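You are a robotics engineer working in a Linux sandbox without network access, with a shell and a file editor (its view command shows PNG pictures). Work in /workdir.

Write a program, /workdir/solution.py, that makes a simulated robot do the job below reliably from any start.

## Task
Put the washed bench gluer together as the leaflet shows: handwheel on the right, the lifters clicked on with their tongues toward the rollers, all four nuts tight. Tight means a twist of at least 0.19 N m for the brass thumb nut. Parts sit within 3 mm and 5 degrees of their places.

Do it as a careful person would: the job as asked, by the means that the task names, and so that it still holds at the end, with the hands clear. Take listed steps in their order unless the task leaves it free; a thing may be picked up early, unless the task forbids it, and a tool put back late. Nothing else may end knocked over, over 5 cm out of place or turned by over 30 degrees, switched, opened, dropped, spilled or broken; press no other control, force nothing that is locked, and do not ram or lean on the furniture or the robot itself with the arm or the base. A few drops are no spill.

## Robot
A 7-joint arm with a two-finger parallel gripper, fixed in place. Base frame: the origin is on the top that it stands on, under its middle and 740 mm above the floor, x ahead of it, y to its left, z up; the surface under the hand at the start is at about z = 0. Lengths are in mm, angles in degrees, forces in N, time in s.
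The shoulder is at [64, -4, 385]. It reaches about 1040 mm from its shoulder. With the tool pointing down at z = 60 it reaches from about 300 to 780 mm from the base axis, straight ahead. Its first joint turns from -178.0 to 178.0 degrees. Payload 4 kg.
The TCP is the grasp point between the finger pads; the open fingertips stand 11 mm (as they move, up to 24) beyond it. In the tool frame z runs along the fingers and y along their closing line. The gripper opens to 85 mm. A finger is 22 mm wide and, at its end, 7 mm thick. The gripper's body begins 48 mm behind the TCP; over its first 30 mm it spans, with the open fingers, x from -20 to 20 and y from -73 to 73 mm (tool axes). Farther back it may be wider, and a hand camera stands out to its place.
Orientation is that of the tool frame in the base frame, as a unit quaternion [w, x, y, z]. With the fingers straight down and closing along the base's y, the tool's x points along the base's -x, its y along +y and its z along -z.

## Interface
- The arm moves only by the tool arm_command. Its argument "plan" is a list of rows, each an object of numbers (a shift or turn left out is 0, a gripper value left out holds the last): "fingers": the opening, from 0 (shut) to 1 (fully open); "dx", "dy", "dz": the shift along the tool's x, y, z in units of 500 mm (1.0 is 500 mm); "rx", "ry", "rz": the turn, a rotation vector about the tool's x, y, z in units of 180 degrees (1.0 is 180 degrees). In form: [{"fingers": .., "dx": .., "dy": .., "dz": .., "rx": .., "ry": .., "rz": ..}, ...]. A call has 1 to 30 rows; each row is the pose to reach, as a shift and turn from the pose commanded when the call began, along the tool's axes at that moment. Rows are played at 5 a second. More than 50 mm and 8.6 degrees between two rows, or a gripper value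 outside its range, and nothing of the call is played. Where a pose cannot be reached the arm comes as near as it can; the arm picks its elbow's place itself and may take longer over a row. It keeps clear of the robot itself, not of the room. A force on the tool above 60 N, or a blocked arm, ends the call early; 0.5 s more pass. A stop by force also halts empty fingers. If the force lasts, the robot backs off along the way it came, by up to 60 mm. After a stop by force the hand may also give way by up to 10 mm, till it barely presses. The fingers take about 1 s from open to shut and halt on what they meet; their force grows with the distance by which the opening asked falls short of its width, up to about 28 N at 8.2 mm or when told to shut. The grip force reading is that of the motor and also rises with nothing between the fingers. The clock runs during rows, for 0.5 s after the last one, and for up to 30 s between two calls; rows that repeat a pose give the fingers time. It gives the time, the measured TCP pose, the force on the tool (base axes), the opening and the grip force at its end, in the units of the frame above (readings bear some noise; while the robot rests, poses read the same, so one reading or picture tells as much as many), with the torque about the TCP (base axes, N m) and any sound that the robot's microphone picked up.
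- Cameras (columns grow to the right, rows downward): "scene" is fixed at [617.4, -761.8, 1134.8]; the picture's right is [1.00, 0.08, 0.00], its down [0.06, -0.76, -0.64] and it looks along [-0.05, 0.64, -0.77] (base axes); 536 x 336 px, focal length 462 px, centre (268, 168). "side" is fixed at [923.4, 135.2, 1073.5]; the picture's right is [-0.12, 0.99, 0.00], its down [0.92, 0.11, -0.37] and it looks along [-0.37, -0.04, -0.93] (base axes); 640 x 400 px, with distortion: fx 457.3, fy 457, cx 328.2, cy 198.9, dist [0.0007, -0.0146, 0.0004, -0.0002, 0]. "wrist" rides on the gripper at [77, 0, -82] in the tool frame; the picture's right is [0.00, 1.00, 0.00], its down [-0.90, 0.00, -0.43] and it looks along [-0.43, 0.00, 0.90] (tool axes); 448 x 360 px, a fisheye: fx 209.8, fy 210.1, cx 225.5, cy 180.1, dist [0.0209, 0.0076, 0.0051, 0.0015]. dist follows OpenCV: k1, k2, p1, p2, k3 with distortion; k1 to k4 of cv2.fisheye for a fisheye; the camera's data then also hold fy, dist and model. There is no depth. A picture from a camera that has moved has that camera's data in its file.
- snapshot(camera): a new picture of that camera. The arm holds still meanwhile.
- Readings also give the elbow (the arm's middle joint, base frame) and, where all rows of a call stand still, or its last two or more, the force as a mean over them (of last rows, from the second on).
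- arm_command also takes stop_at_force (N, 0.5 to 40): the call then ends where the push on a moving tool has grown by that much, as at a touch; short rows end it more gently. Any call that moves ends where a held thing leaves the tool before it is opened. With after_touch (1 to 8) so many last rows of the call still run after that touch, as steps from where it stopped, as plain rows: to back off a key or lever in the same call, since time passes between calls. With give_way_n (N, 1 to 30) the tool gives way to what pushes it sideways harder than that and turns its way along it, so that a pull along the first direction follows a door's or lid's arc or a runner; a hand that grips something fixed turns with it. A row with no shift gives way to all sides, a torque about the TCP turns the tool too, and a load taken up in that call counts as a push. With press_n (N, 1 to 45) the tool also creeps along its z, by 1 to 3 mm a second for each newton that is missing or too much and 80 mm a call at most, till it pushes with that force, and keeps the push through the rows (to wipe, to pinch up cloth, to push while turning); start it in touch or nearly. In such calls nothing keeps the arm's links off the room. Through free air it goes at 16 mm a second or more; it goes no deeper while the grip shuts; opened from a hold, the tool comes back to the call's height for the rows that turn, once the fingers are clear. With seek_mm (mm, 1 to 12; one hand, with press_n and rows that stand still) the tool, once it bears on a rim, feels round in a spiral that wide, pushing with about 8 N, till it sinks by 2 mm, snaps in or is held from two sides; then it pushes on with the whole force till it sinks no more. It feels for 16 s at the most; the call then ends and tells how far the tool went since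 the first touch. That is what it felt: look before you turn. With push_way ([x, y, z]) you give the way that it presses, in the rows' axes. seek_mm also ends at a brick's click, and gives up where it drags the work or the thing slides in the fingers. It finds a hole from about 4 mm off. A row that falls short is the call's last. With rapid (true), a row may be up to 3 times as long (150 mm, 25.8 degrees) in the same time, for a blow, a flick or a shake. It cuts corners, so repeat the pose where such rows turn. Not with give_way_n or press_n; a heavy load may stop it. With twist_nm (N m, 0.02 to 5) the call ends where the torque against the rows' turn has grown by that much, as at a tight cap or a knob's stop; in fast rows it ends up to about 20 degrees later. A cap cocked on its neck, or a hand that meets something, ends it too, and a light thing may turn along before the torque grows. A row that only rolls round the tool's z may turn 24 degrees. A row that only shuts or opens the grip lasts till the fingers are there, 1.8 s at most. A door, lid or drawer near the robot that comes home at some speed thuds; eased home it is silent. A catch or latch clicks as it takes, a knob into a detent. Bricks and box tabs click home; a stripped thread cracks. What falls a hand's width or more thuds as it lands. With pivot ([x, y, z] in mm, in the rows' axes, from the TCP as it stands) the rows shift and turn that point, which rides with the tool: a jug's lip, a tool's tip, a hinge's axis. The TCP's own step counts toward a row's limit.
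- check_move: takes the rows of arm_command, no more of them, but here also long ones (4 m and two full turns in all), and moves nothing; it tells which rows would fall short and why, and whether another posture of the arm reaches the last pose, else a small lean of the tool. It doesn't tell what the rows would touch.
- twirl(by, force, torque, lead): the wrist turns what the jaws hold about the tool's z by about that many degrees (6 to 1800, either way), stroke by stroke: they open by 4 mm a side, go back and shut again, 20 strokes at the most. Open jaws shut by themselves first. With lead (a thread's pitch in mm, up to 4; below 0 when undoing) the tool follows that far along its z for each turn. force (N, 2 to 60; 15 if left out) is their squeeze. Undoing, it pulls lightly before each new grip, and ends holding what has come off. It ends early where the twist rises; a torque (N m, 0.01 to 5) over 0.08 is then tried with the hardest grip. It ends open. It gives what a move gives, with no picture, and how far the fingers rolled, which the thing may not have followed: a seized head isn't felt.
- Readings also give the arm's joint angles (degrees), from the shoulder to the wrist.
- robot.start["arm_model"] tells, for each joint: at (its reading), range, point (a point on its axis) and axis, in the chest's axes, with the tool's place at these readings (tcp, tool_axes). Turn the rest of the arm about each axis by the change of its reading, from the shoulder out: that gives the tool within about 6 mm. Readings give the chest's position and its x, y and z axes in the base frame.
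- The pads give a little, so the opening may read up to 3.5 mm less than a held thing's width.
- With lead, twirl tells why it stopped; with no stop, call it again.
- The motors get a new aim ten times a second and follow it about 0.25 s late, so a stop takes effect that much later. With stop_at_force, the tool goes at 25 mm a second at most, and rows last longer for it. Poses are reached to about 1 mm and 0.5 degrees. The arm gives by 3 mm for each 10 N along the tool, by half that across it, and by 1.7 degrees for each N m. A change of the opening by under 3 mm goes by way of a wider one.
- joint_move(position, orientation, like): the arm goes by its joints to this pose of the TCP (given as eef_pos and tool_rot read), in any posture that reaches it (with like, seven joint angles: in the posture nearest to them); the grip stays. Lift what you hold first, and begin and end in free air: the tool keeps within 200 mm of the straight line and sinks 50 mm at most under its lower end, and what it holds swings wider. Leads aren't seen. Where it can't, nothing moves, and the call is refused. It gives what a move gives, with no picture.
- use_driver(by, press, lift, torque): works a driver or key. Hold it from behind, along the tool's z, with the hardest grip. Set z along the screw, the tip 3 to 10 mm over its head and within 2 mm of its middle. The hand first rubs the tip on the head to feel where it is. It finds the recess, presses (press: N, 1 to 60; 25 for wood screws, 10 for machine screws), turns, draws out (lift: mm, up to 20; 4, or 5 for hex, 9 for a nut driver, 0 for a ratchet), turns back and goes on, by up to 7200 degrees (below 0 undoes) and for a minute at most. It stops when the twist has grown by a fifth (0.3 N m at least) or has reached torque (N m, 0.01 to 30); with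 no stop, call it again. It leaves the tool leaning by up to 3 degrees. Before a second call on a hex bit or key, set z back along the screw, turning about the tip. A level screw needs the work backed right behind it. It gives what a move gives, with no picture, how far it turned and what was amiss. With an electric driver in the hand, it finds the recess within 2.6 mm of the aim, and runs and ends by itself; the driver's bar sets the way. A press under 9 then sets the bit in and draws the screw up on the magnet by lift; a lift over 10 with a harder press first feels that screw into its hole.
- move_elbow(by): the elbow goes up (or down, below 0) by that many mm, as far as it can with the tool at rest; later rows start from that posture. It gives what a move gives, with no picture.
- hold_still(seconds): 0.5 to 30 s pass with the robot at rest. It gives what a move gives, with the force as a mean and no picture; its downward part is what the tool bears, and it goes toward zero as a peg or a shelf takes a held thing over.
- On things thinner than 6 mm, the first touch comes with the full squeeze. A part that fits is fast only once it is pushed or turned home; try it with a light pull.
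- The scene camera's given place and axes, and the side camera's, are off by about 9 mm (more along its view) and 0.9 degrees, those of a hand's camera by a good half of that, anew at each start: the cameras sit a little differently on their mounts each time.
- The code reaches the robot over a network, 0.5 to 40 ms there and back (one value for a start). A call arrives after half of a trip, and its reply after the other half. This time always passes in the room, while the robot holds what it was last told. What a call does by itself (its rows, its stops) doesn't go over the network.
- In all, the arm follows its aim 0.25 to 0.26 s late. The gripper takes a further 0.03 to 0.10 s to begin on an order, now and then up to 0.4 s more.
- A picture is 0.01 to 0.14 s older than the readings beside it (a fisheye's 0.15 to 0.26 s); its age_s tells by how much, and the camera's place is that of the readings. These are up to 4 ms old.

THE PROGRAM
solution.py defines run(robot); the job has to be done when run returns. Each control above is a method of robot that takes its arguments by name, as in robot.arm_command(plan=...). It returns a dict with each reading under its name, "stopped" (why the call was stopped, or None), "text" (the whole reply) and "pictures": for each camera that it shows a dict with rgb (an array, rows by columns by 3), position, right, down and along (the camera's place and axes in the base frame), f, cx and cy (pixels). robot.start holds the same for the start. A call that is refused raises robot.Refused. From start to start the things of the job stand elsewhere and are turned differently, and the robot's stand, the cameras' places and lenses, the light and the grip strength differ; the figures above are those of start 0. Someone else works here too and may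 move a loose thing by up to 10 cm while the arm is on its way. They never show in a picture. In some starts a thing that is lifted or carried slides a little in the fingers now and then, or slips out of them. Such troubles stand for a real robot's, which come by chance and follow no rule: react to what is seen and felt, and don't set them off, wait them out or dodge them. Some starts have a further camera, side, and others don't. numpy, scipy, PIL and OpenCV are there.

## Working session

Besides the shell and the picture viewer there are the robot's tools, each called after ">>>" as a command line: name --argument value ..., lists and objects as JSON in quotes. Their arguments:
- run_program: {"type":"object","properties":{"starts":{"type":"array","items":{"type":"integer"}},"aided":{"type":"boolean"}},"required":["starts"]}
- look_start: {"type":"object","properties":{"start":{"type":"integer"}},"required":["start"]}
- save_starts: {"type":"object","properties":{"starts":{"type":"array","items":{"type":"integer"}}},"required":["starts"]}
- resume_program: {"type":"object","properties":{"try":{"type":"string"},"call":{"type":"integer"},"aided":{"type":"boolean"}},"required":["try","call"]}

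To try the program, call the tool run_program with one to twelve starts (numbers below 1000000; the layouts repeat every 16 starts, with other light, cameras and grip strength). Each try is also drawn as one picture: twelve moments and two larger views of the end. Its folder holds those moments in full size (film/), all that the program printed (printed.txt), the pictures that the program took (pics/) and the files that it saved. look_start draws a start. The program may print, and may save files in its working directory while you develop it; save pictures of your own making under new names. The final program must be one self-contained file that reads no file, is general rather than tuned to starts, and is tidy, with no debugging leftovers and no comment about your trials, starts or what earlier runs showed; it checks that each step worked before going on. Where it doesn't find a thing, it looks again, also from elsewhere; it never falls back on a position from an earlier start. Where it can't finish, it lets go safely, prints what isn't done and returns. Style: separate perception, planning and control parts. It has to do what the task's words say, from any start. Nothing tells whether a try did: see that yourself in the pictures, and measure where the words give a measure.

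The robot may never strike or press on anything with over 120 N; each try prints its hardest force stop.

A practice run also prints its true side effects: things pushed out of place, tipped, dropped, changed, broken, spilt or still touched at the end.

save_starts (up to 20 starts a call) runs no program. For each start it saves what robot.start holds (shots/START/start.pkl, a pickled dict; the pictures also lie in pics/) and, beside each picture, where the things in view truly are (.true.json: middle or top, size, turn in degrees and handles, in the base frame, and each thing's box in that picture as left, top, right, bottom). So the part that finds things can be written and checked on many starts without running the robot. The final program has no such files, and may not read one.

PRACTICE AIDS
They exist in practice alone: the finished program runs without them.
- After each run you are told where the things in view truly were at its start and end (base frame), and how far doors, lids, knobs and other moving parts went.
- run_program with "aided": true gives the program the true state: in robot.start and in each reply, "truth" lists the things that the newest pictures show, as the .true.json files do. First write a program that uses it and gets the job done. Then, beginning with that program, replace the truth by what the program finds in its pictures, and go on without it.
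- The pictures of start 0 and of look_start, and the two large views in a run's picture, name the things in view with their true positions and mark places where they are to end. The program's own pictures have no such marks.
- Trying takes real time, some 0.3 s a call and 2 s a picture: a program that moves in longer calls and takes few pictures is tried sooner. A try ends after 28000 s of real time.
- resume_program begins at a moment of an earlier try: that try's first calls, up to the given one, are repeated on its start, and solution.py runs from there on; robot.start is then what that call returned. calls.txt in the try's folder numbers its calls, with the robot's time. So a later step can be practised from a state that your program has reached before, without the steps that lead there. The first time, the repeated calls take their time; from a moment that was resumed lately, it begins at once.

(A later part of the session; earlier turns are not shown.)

```bash
cd /workdir && cat dev/core.py dev/vw.py dev/base.py dev/t1.py; cat shots/0/*.true.json | head -150; ls shots/0 shots/0/pics
```

```text
import glob, pickle, json, time, sys, os
os.environ['OMP_NUM_THREADS']='1'; os.environ['OPENBLAS_NUM_THREADS']='1'
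for _f in sorted(glob.glob('/workdir/src/*.py')): exec(compile(open(_f).read(),_f,'exec'))
np.set_printoptions(suppress=True,precision=2,linewidth=170)
from vw import save, grid
def draw(view,things,scale=1.0,color=(255,40,0),im=None):
    if im is None: im=cv2.resize(view.rgb.astype(np.uint8),None,fx=scale,fy=scale,interpolation=cv2.INTER_CUBIC)
    for t in things:
        P,_,w=visible_edges(t.shape,t.T,view,())
        for u in (view.project(apply(t.T,P))+.5)*scale-.5: cv2.circle(im,tuple((u*8).round().astype(int)),4,color,-1,cv2.LINE_AA,3)
    return im
def truths(s):
    seen={}
    for f in glob.glob(f'/workdir/shots/{s}/pics/*.true.json'):
        for t in json.load(open(f))['things']: seen[(t['name'],tuple(t['centre']))]=t
    return list(seen.values())
import pickle, cv2, numpy as np, sys
def rays(pic, uv):
    uv=np.asarray(uv,float).reshape(-1,2)
    x=(uv[:,0]-pic['cx'])/pic['f']; y=(uv[:,1]-pic['cy'])/pic.get('fy',pic['f'])
    if pic.get('model')=='fisheye':
        k=pic['dist']; td=np.hypot(x,y)+1e-12; t=td.copy()
        for _ in range(10): t=td/(1+k[0]*t**2+k[1]*t**4+k[2]*t**6+k[3]*t**8)
        d=np.c_[x/td*np.sin(t),y/td*np.sin(t),np.cos(t)]
    else:
        d=np.c_[x,y,np.ones_like(x)]
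    return d@np.array([pic['right'],pic['down'],pic['along']])
def proj(pic,P):
    Q=(np.asarray(P,float)-pic['position'])@np.array([pic['right'],pic['down'],pic['along']]).T
    if pic.get('model')=='fisheye':
        k=pic['dist']; r=np.hypot(Q[...,0],Q[...,1])+1e-12; t=np.arctan2(r,Q[...,2])
        s=t*(1+k[0]*t**2+k[1]*t**4+k[2]*t**6+k[3]*t**8)/r
    else: s=1/Q[...,2]
    return np.stack([Q[...,0]*s*pic['f']+pic['cx'],Q[...,1]*s*pic.get('fy',pic['f'])+pic['cy']],-1)
def warp(pic,o,u,v,w,h,res):
    a,b=np.meshgrid((np.arange(int(w*res))+.5)/res-w/2,(np.arange(int(h*res))+.5)/res-h/2)
    P=np.asarray(o)+a[...,None]*np.asarray(u)+b[...,None]*np.asarray(v)
    m=proj(pic,P).astype(np.float32)
    return cv2.remap(pic['rgb'],m[...,0],m[...,1],cv2.INTER_CUBIC)
def save(n,im): cv2.imwrite('/workdir/v/'+n+'.png',np.ascontiguousarray(im[...,::-1]))
def grid(ims,c):
    ims=list(ims); 
    while len(ims)%c: ims.append(ims[0]*0)
    return np.vstack([np.hstack(ims[i:i+c]) for i in range(0,len(ims),c)])
def vcam(pic,tgt,width,size=(500,400),up=(0,0,1)):
    """pinhole re-rendering centred on tgt; width in mm at tgt"""
    d=np.asarray(tgt,float)-pic['position']; L=np.linalg.norm(d); d/=L
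    r=np.cross(d,up); r/=np.linalg.norm(r); dn=np.cross(d,r)
    res=size[0]/width
    return warp(pic,tgt,r,dn,size[0]/res+1e-6,size[1]/res+1e-6,res)
import numpy as np, pickle, time, os
from scipy.spatial.transform import Rotation as Rot

def quat_to_R(q):
    return Rot.from_quat([q[1], q[2], q[3], q[0]]).as_matrix()
def R_to_quat(R):
    q = Rot.from_matrix(R).as_quat()
    return [float(q[3]), float(q[0]), float(q[1]), float(q[2])]
def unit(v):
    v = np.asarray(v, float); return v / np.linalg.norm(v)
CAM_P = np.array([77.0, 0, -82.0])
CAM_R = np.array([[0, 1, 0], [-0.9024, 0, -0.4309], [-0.4309, 0, 0.9024]]).T

def tool_for_view(target, az, el, dist, roll=0):
    """camera looks at target from azimuth az (where the camera is), elevation el"""
    a, e = np.radians([az, el])
    d = -np.array([np.cos(a) * np.cos(e), np.sin(a) * np.cos(e), np.sin(e)])
    right = np.array([-np.sin(a), np.cos(a), 0])
    down = np.cross(d, right)
    Rc = np.array([right, down, d]).T @ Rot.from_rotvec([0, 0, np.radians(roll)]).as_matrix()
    R = Rc @ CAM_R.T
    pc = np.asarray(target, float) - d * dist
    return pc - R @ CAM_P, R

class Dev:
    def __init__(s, robot):
        s.r = robot; s.last = robot.start; s.n = 0; s.shots = []
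    @property
    def p(s): return np.array(s.last['eef_pos'])
    @property
    def R(s): return quat_to_R(s.last['tool_rot'])
    def jm(s, p, R, like=None):
        kw = dict(position=[float(x) for x in p], orientation=R_to_quat(R))
        if like is not None: kw['like'] = like
        try:
            s.last = s.r.joint_move(**kw)
        except s.r.Refused as e:
            print('refused', e); return False
        return True
    def lin(s, p, R=None, step=45, astep=8, fingers=None, **kw):
        R = s.R if R is None else R
        while True:
            d = s.R.T @ (np.asarray(p, float) - s.p); w = np.degrees(Rot.from_matrix(s.R.T @ R).as_rotvec())
            n = int(max(1, np.ceil(np.linalg.norm(d) / step), np.ceil(np.linalg.norm(w) / astep)))
            rows = []
            for i in range(1, min(n, 30) + 1):
                t = i / n
                row = dict(zip(('dx', 'dy', 'dz', 'rx', 'ry', 'rz'), [float(x) for x in np.r_[d * t / 500, w * t / 180]]))
                if fingers is not None: row['fingers'] = fingers
                rows.append(row)
            s.last = s.r.arm_command(plan=rows, **kw)
            if n <= 30 or s.last['stopped']: break
        if s.last['stopped']: print('stopped:', s.last['stopped'])
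        return s.last
    def snap(s, tag='', cam='wrist'):
        r = s.r.snapshot(camera=cam)
        s.shots.append(dict(tag=tag, pic=r['pictures'][cam], truth=r.get('truth'), **{k: v for k, v in s.last.items() if k not in ('pictures','truth')}))
        return r
    def save(s, name='shots.pkl'):
        pickle.dump(s.shots, open(name, 'wb'))
from core import *
ims=[]
for s in range(16):
    d=pickle.load(open(f'/workdir/shots/{s}/start.pkl','rb')); t0=time.time()
    for cams in (('scene','wrist'),('scene','wrist','side')):
        V=[View(d['pictures'][c],85 if c=='wrist' else None) for c in cams]
        F=guess_frames(V,(300,0),800); L,ls=guess_leaflet(V,F[0][0][:3,3],500)
        tl=[t for t in truths(s) if t['name']=='leaflet']
        print(s,[(T[:2,3].round().tolist(),round(yaw_of(T)),round(sc,2)) for T,sc in F[:2]],L[:2,3],round(yaw_of(L)),round(ls,2),[(t['centre'],t['yaw']) for t in tl],round(time.time()-t0,1))
        if len(cams)==2: ims.append(draw(V[0],[Thing(FRAME,F[0][0]),Thing(LEAFLET,L)],.72))
save('a',grid(ims,4))
shots/0:
pics
start.pkl

shots/0/pics:
000_scene.json
000_scene.png
000_scene.true.json
000_side.json
000_side.png
000_side.true.json
000_wrist.json
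000_wrist.png
000_wrist.true.jsoncat: 'shots/0/*.true.json': No such file or directory
```

View /workdir/start0/pics/000_side.png

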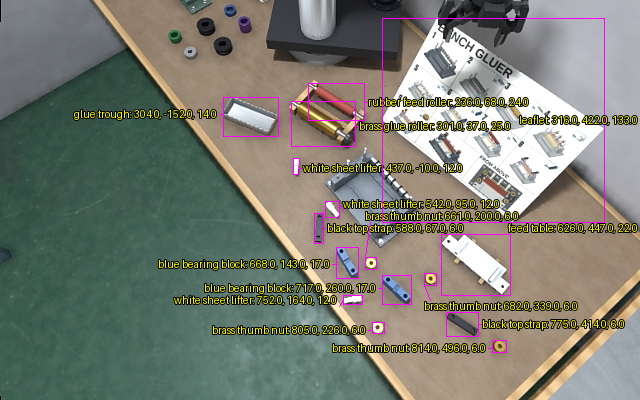

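View /workdir/start0/pics/000_scene.png

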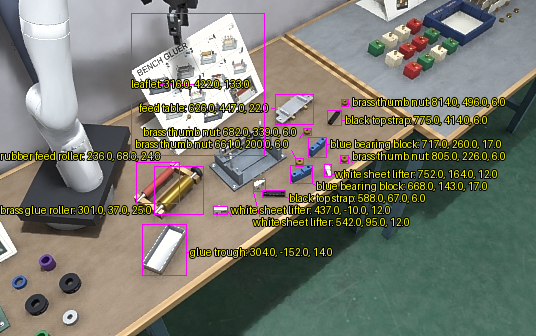

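```bash
cd /workdir && cat shots/0/pics/000_side.true.json | head -c 5000; echo; ls v; python -c "
import pickle
d=pickle.load(open('shots/0/start.pkl','rb'))
for k,v in d.items():
    if k!='pictures': print(k, v)
"
```

```text
{"time_s": 0.0, "things": [{"name": "glue trough", "centre": [304.0, -152.0, 14.0], "size": [137.0, 56.0, 28.0], "yaw": 72.0, "tilt": 0, "foot_top_z": [0.0, 28.0], "box": [223, 97, 278, 136]}, {"name": "brass glue roller", "centre": [301.0, 37.0, 25.0], "size": [42.0, 42.0, 191.0], "yaw": -30.0, "tilt": 90, "foot_top_z": [0.0, 50.0], "box": [291, 101, 355, 146]}, {"name": "rubber feed roller", "centre": [236.0, 68.0, 24.0], "size": [24.0, 24.0, 180.0], "yaw": -30.0, "tilt": 90, "foot_top_z": [10.0, 38.0], "box": [308, 83, 364, 120]}, {"name": "blue bearing block", "centre": [668.0, 143.0, 17.0], "size": [16.0, 70.0, 34.0], "yaw": -53.0, "tilt": 0, "foot_top_z": [0.0, 34.0], "box": [336, 247, 358, 278]}, {"name": "black top strap", "centre": [775.0, 414.0, 6.0], "size": [16.0, 70.0, 12.0], "yaw": 153.0, "tilt": 0, "foot_top_z": [0.0, 12.0], "box": [446, 312, 478, 336]}, {"name": "blue bearing block", "centre": [717.0, 260.0, 17.0], "size": [16.0, 70.0, 34.0], "yaw": -38.0, "tilt": 0, "foot_top_z": [0.0, 34.0], "box": [382, 275, 411, 304]}, {"name": "black top strap", "centre": [588.0, 67.0, 6.0], "size": [16.0, 70.0, 12.0], "yaw": 93.0, "tilt": 0, "foot_top_z": [0.0, 12.0], "box": [314, 213, 323, 243]}, {"name": "feed table", "centre": [626.0, 447.0, 22.0], "size": [174.0, 55.0, 19.0], "yaw": 53.0, "tilt": 0, "foot_top_z": [12.0, 31.0], "box": [441, 234, 510, 295]}, {"name": "brass thumb nut", "centre": [661.0, 200.0, 6.0], "size": [25.0, 25.0, 12.0], "yaw": 121.0, "tilt": 0, "foot_top_z": [0.0, 12.0], "box": [365, 257, 376, 269]}, {"name": "brass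 thumb nut", "centre": [682.0, 339.0, 6.0], "size": [25.0, 25.0, 12.0], "yaw": 6.0, "tilt": 0, "foot_top_z": [0.0, 12.0], "box": [424, 273, 436, 285]}, {"name": "brass thumb nut", "centre": [805.0, 226.0, 6.0], "size": [25.0, 25.0, 12.0], "yaw": 138.0, "tilt": 0, "foot_top_z": [0.0, 12.0], "box": [372, 322, 384, 333]}, {"name": "brass thumb nut", "centre": [814.0, 496.0, 6.0], "size": [25.0, 25.0, 12.0], "yaw": 102.0, "tilt": 0, "foot_top_z": [0.0, 12.0], "box": [492, 340, 506, 352]}, {"name": "white sheet lifter", "centre": [437.0, -10.0, 12.0], "size": [14.0, 41.0, 24.0], "yaw": 97.0, "tilt": 0, "foot_top_z": [0.0, 24.0], "box": [293, 158, 299, 174]}, {"name": "white sheet lifter", "centre": [542.0, 95.0, 12.0], "size": [14.0, 41.0, 24.0], "yaw": 135.0, "tilt": 0, "foot_top_z": [0.0, 24.0], "box": [325, 201, 339, 217]}, {"name": "white sheet lifter", "centre": [752.0, 164.0, 12.0], "size": [14.0, 41.0, 24.0], "yaw": 17.0, "tilt": 0, "foot_top_z": [0.0, 24.0], "box": [343, 295, 362, 304]}, {"name": "leaflet", "centre": [316.0, 422.0, 133.0], "size": [420.0, 193.0, 265.0], "yaw": 53.0, "tilt": 0, "foot_top_z": [0.0, 265.0], "box": [382, 18, 604, 222]}]}
a.png
b.png
scenes0.png
scenes1.png
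stopped None
text clock: 0.0
eef_pos: [303.5, 329.1, 380.7]
tool_rot: [0.0, 0.0, 1.0, 0.0]
force: [-0.6, 0.0, -0.1]
wrist_torque: [0.01, -0.03, 0.01]
gripper_width: 84.9
grip_force: 0.1
joint angles: [48.7, 15.6, -6.1, 93.1, 1.7, 71.4, 124.9]
elbow: [139.4, 81.7, 790.4]
chest position: [0.0, -0.1, 384.7]
chest axes: [[1.0, 0.0, 0.0], [0.0, 1.0, 0.0], [0.0, 0.0, 1.0]]
clock 0.0
eef_pos [303.5, 329.1, 380.7]
tool_rot [0.0, 0.0, 1.0, 0.0]
force [-0.6, 0.0, -0.1]
wrist_torque [0.01, -0.03, 0.01]
gripper_width 84.9
grip_force 0.1
joint angles [48.7, 15.6, -6.1, 93.1, 1.7, 71.4, 124.9]
elbow [139.4, 81.7, 790.4]
chest position [0.0, -0.1, 384.7]
chest axes [[1.0, 0.0, 0.0], [0.0, 1.0, 0.0], [0.0, 0.0, 1.0]]
arm_model {'at': [48.66, 15.61, -6.1, 93.09, 1.72, 71.39, 124.92], 'range': [[-175.0, 175.0], [-126.0, 126.0], [-175.0, 175.0], [2.0, 145.0], [-175.0, 175.0], [-117.0, 117.0], [-175.0, 175.0]], 'point': [[60.0, 0.0, -128.3], [64.0, -3.6, 0.0], [106.2, 34.7, 202.7], [138.4, 80.9, 405.5], [246.3, 246.6, 339.2], [303.6, 329.0, 305.4], [303.4, 329.2, 137.9]], 'axis': [[0.0, 0.0, 1.0], [-0.7508, 0.6605, 0.0], [-0.1777, -0.202, -0.9631], [-0.8142, 0.5799, 0.0286], [-0.5424, -0.7772, 0.319], [-0.82, 0.5723, 0.0001], [0.0, -0.0002, 1.0]], 'slides': [False, False, False, False, False, False, False], 'tcp': [303.4, 329.2, -4.1], 'tool_axes': [[-1.0, 0.0, 0.0], [0.0, 1.0, 0.0002], [0.0, 0.0002, -1.0]]}
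```

View /workdir/v/scenes0.png

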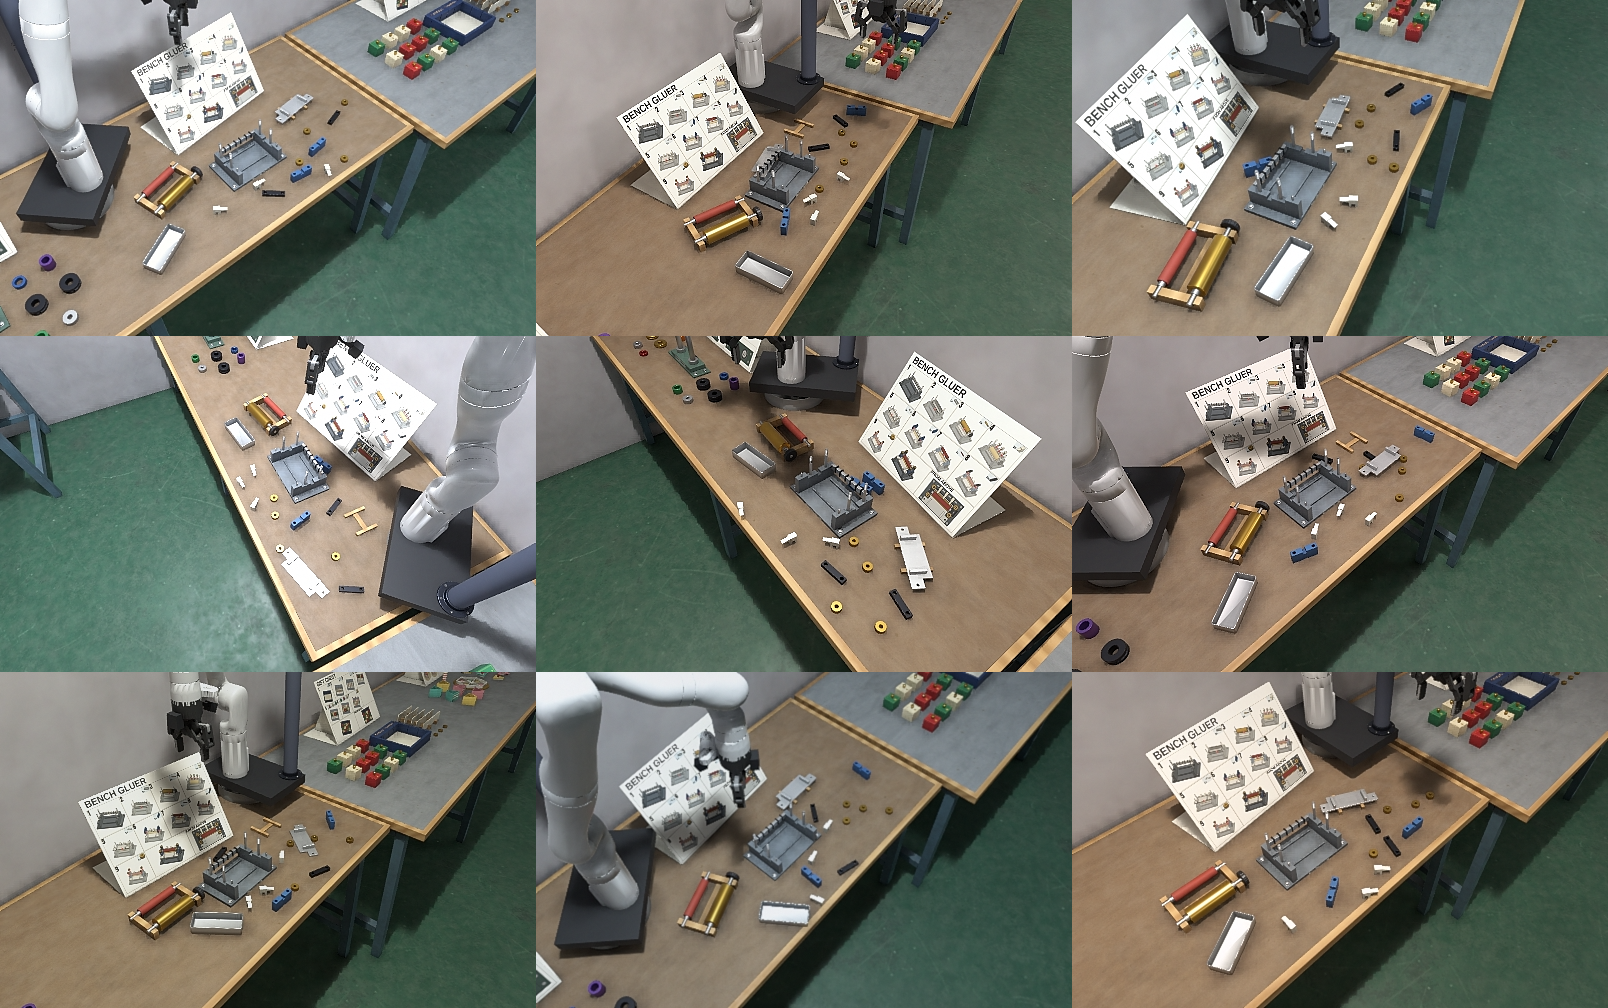

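```bash
cd /workdir && ls runs/004_start0 runs/004_start0/pics runs/005_start0; cat dev/e1.py dev/e2.py; cat runs/007_start0/printed.txt | tail -30
```

```text
runs/004_start0:
calls.txt
film
film.png
pics
printed.txt
shots.pkl
solution.py

runs/004_start0/pics:
000_scene.json
000_scene.png
000_side.json
000_side.png
000_wrist.json
000_wrist.png
004_wrist.json
004_wrist.png
006_wrist.json
006_wrist.png
008_wrist.json
008_wrist.png
011_wrist.json
011_wrist.png
013_wrist.json
013_wrist.png
015_wrist.json
015_wrist.png
017_wrist.json
017_wrist.png

runs/005_start0:
calls.txt
film
film.png
pics
printed.txt
shots.pkl
solution.py
def run(robot):
    d = Dev(robot)
    print(os.getcwd(), os.listdir('.'), os.path.exists('/workdir/dev'))
    t=time.time()
    r = d.lin(d.p + [60, -60, 30])
    c = np.array([316, 422, 133.]); u = np.array([np.cos(np.radians(53)), np.sin(np.radians(53)), 0]); n = np.array([u[1], -u[0], 0])
    up = unit(-n * 0.45 + np.array([0, 0, 0.89]))
    c = c + n * 29
    for tag, a, b, dist in [('all', 0, 20, 260), ('a', -130, 70, 165), ('b', 0, 70, 165), ('c', 130, 70, 165), ('d', 130, -20, 170), ('e', 0, -20, 170), ('f', -130, -20, 170)]:
        p, R = tool_for_view(c + u * a + up * b, -37, 38, dist, 180)
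        print(tag, p.round(), R[:, 2].round(2))
        ok = d.jm(p, R) if tag == 'all' else d.lin(p, R)
        r = d.snap(tag)
        print(d.last['eef_pos'], d.last['joint angles'], d.last['clock'])
    print(r['text'], r.keys(), r['pictures']['wrist'].keys())
    d.save()
def run(robot):
    d = Dev(robot)
    def look(tag, tgt, az, el, dist, roll=180):
        p, R = tool_for_view(tgt, az, el, dist, roll)
        ang = np.degrees(Rot.from_matrix(d.R.T @ R).magnitude())
        if ang > 50 or np.linalg.norm((p - d.p)[:2]) > 60:
            d.lin([d.p[0], d.p[1], max(d.p[2], 200)])
            if ang > 50:
                if not d.jm([p[0], p[1], max(p[2], 200)], R): return
            else: d.lin([p[0], p[1], max(p[2], 200)], R)
        d.lin(p, R); d.last = robot.hold_still(seconds=1.0)
        d.snap(tag)
        print(tag, p.round(), (d.p - p).round(1), d.last['joint angles'])
    d.lin(d.p + [170, -150, 0])
    F = np.array([488, 195, 30.])
    u = np.array([.707, .707, 0]); n = np.array([.707, -.707, 0])
    for az in (-45, 45, 135, 225):
        look(f'F{az}top', F, az, 80, 215)
        look(f'F{az}', F, az, 64.5, 215)
    look('Fl', F - u * 70 + [0, 0, 20], 45, 45, 190)
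    look('Fr', F + u * 70 + [0, 0, 20], 225, 45, 190)
    look('Fb', F - n * 50 + [0, 0, 20], -45, 50, 170)
    look('Fb2', F - n * 50 + [0, 0, 20], -45, 75, 140)
    for tag, c, yaw in [('lifter', [437, -10, 12], 97), ('block', [668, 143, 17], -53), ('table', [626, 447, 22], 53), ('trough', [304, -152, 14], 72), ('rollers', [290, 45, 25], 60), ('strap', [588, 67, 6], 93), ('nut', [682, 339, 6], 6)]:
        big = tag in ('table', 'trough', 'rollers')
        for k, (az, el) in enumerate([(0, 45), (0, 80), (90, 45), (180, 45), (270, 50)]):
            if tag in ('strap', 'nut') and k > 2: continue
            if tag in ('table',) and k == 2: el = 60
            look(f'{tag}{k}', c, yaw + az, el, 185 if big else 145)
    d.save()
step [ 0.  -0.4  0. ] [-0.42  1.09  2.01] [0. 0. 0.] [40.0, 42.0, 23.7, 101.0, -23.2, 41.8, 40.7]
step [ 0.  -0.8  0. ] [-1.41  1.06  2.3 ] [0. 0. 0.] [40.1, 41.9, 23.7, 101.2, -23.2, 41.7, 40.7]
plain [ 1.64 -2.76 -5.51] [-1.15  0.32  1.79] [0. 0. 0.] [40.7, 41.4, 24.0, 100.8, -22.8, 42.6, 40.0]
plain [-5.8   3.76  4.95] [-1.12  1.84  1.6 ] [ 0.15 -0.06  0.11] [38.9, 42.1, 23.2, 101.9, -23.3, 40.7, 41.7]
plain [1.28 2.75 0.52] [-2.13  1.32  2.41] [ 0.04 -0.11 -0.  ] [39.5, 42.2, 23.4, 100.8, -23.0, 41.8, 40.8]
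plain [ 5.22  3.79 -5.97] [-0.56 -0.5   1.19] [ 0.04 -0.11 -0.  ] [39.9, 41.8, 23.8, 99.6, -22.5, 43.3, 40.0]
plain [ 4.29 -5.6   2.76] [-1.17  0.18  2.5 ] [ 0.04 -0.11  0.11] [40.5, 42.4, 23.2, 100.8, -23.1, 41.5, 39.6]
plain [-3.89  4.36  0.5 ] [-0.77  1.98  2.16] [ 0.15 -0.06 -0.  ] [39.5, 42.0, 24.1, 101.4, -23.8, 41.6, 42.1]
plain [-2.4  -0.93 -5.66] [-2.55  2.09  2.18] [-0.   -0.    0.11] [40.4, 41.2, 24.5, 101.6, -23.4, 42.3, 41.2]
slow [-4.51  2.05  1.77] [-0.79  0.12  1.26] [0. 0. 0.] [39.9, 41.8, 24.0, 101.8, -23.7, 41.4, 41.6]
slow [ 1.38 -1.4   5.97] [-1.37 -0.08  1.52] [0. 0. 0.] [40.3, 42.6, 23.7, 101.2, -23.9, 41.2, 41.0]
slow [5.77 2.23 1.81] [-1.67  0.85  2.21] [ 0.15 -0.06 -0.  ] [40.0, 42.7, 23.9, 100.0, -23.5, 42.3, 40.9]
slow [ 2.26 -1.33 -4.38] [-0.57  0.93  1.37] [0. 0. 0.] [40.5, 41.7, 24.2, 100.5, -23.1, 42.8, 40.3]
slow [ 2.66  0.3  -2.28] [-1.03  0.76  1.58] [0. 0. 0.] [40.3, 41.9, 24.0, 100.4, -23.2, 42.5, 40.5]
slow [-0.17  4.67  5.21] [-0.39  0.92  2.54] [0. 0. 0.] [39.2, 42.7, 23.4, 100.8, -23.5, 41.3, 41.4]
slow [-1.71  0.86 -2.14] [-1.12 -0.15  1.35] [0. 0. 0.] [40.0, 41.5, 23.7, 101.3, -23.0, 42.0, 40.7]
dither [ 1.13 -1.95 -1.3 ] [-1.63  1.02  1.79] [0. 0. 0.] [40.7, 41.9, 24.4, 101.1, -23.7, 42.1, 41.0]
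dither [ 4.68 -3.27  1.48] [-1.99  0.27  2.69] [ 0.15 -0.06 -0.  ] [40.6, 42.4, 23.8, 100.7, -23.5, 41.9, 40.3]
dither [-4.99  3.99  3.45] [-0.45  0.99  1.3 ] [0. 0. 0.] [39.1, 42.0, 23.2, 101.7, -23.1, 41.0, 41.3]
dither [-3.13  4.52 -5.3 ] [-0.7   0.6   1.84] [0. 0. 0.] [39.8, 41.4, 24.3, 101.1, -23.2, 42.5, 41.4]
dither [-1.97 -4.2  -0.6 ] [-1.43  1.22  1.28] [0. 0. 0.] [40.4, 41.5, 23.7, 101.7, -23.1, 41.5, 40.4]
dither [ 3.56 -3.23 -5.38] [-1.23  1.49  1.86] [ 0.15 -0.06  0.11] [41.0, 41.7, 24.5, 100.4, -23.4, 43.0, 40.3]
dither [-1.15 -3.62 -4.91] [-1.4  1.8  1.7] [ 0.15 -0.06 -0.  ] [40.6, 41.2, 24.1, 101.4, -23.0, 42.2, 40.4]
down [ 0.96 -2.42  2.06] [-2.37  0.97  1.63] [ 0.15 -0.06 -0.  ] [40.2, 42.0, 23.5, 101.4, -23.3, 41.4, 40.5]
down [-3.61  5.31 -1.62] [-2.12  1.26  3.18] [ 0.15 -0.06  0.11] [38.9, 41.6, 23.3, 101.5, -22.8, 41.5, 41.3]
down [-4.73  1.55  5.13] [-1.13 -0.12  1.39] [ 0.15 -0.06 -0.  ] [40.0, 42.1, 24.0, 102.1, -24.1, 40.8, 41.9]
down [-0.72  5.46 -0.  ] [-1.9   0.68  1.95] [ 0.15 -0.06 -0.  ] [39.5, 42.1, 24.0, 100.9, -23.5, 42.0, 41.6]
down [-0.9   1.44  5.94] [-1.    1.53  2.19] [ 0.15 -0.06 -0.  ] [39.6, 42.6, 23.5, 101.2, -23.7, 41.1, 41.4]
down [ 5.39 -0.48  3.09] [-1.28  0.29  2.6 ] [ 0.15 -0.06 -0.  ] [40.1, 42.7, 23.5, 100.2, -23.3, 41.9, 40.3]
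down [-0.03  0.35  3.43] [-1.31  0.8   2.88] [ 0.15 -0.06  0.11] [39.6, 42.4, 23.1, 101.2, -23.1, 41.2, 40.7]
```

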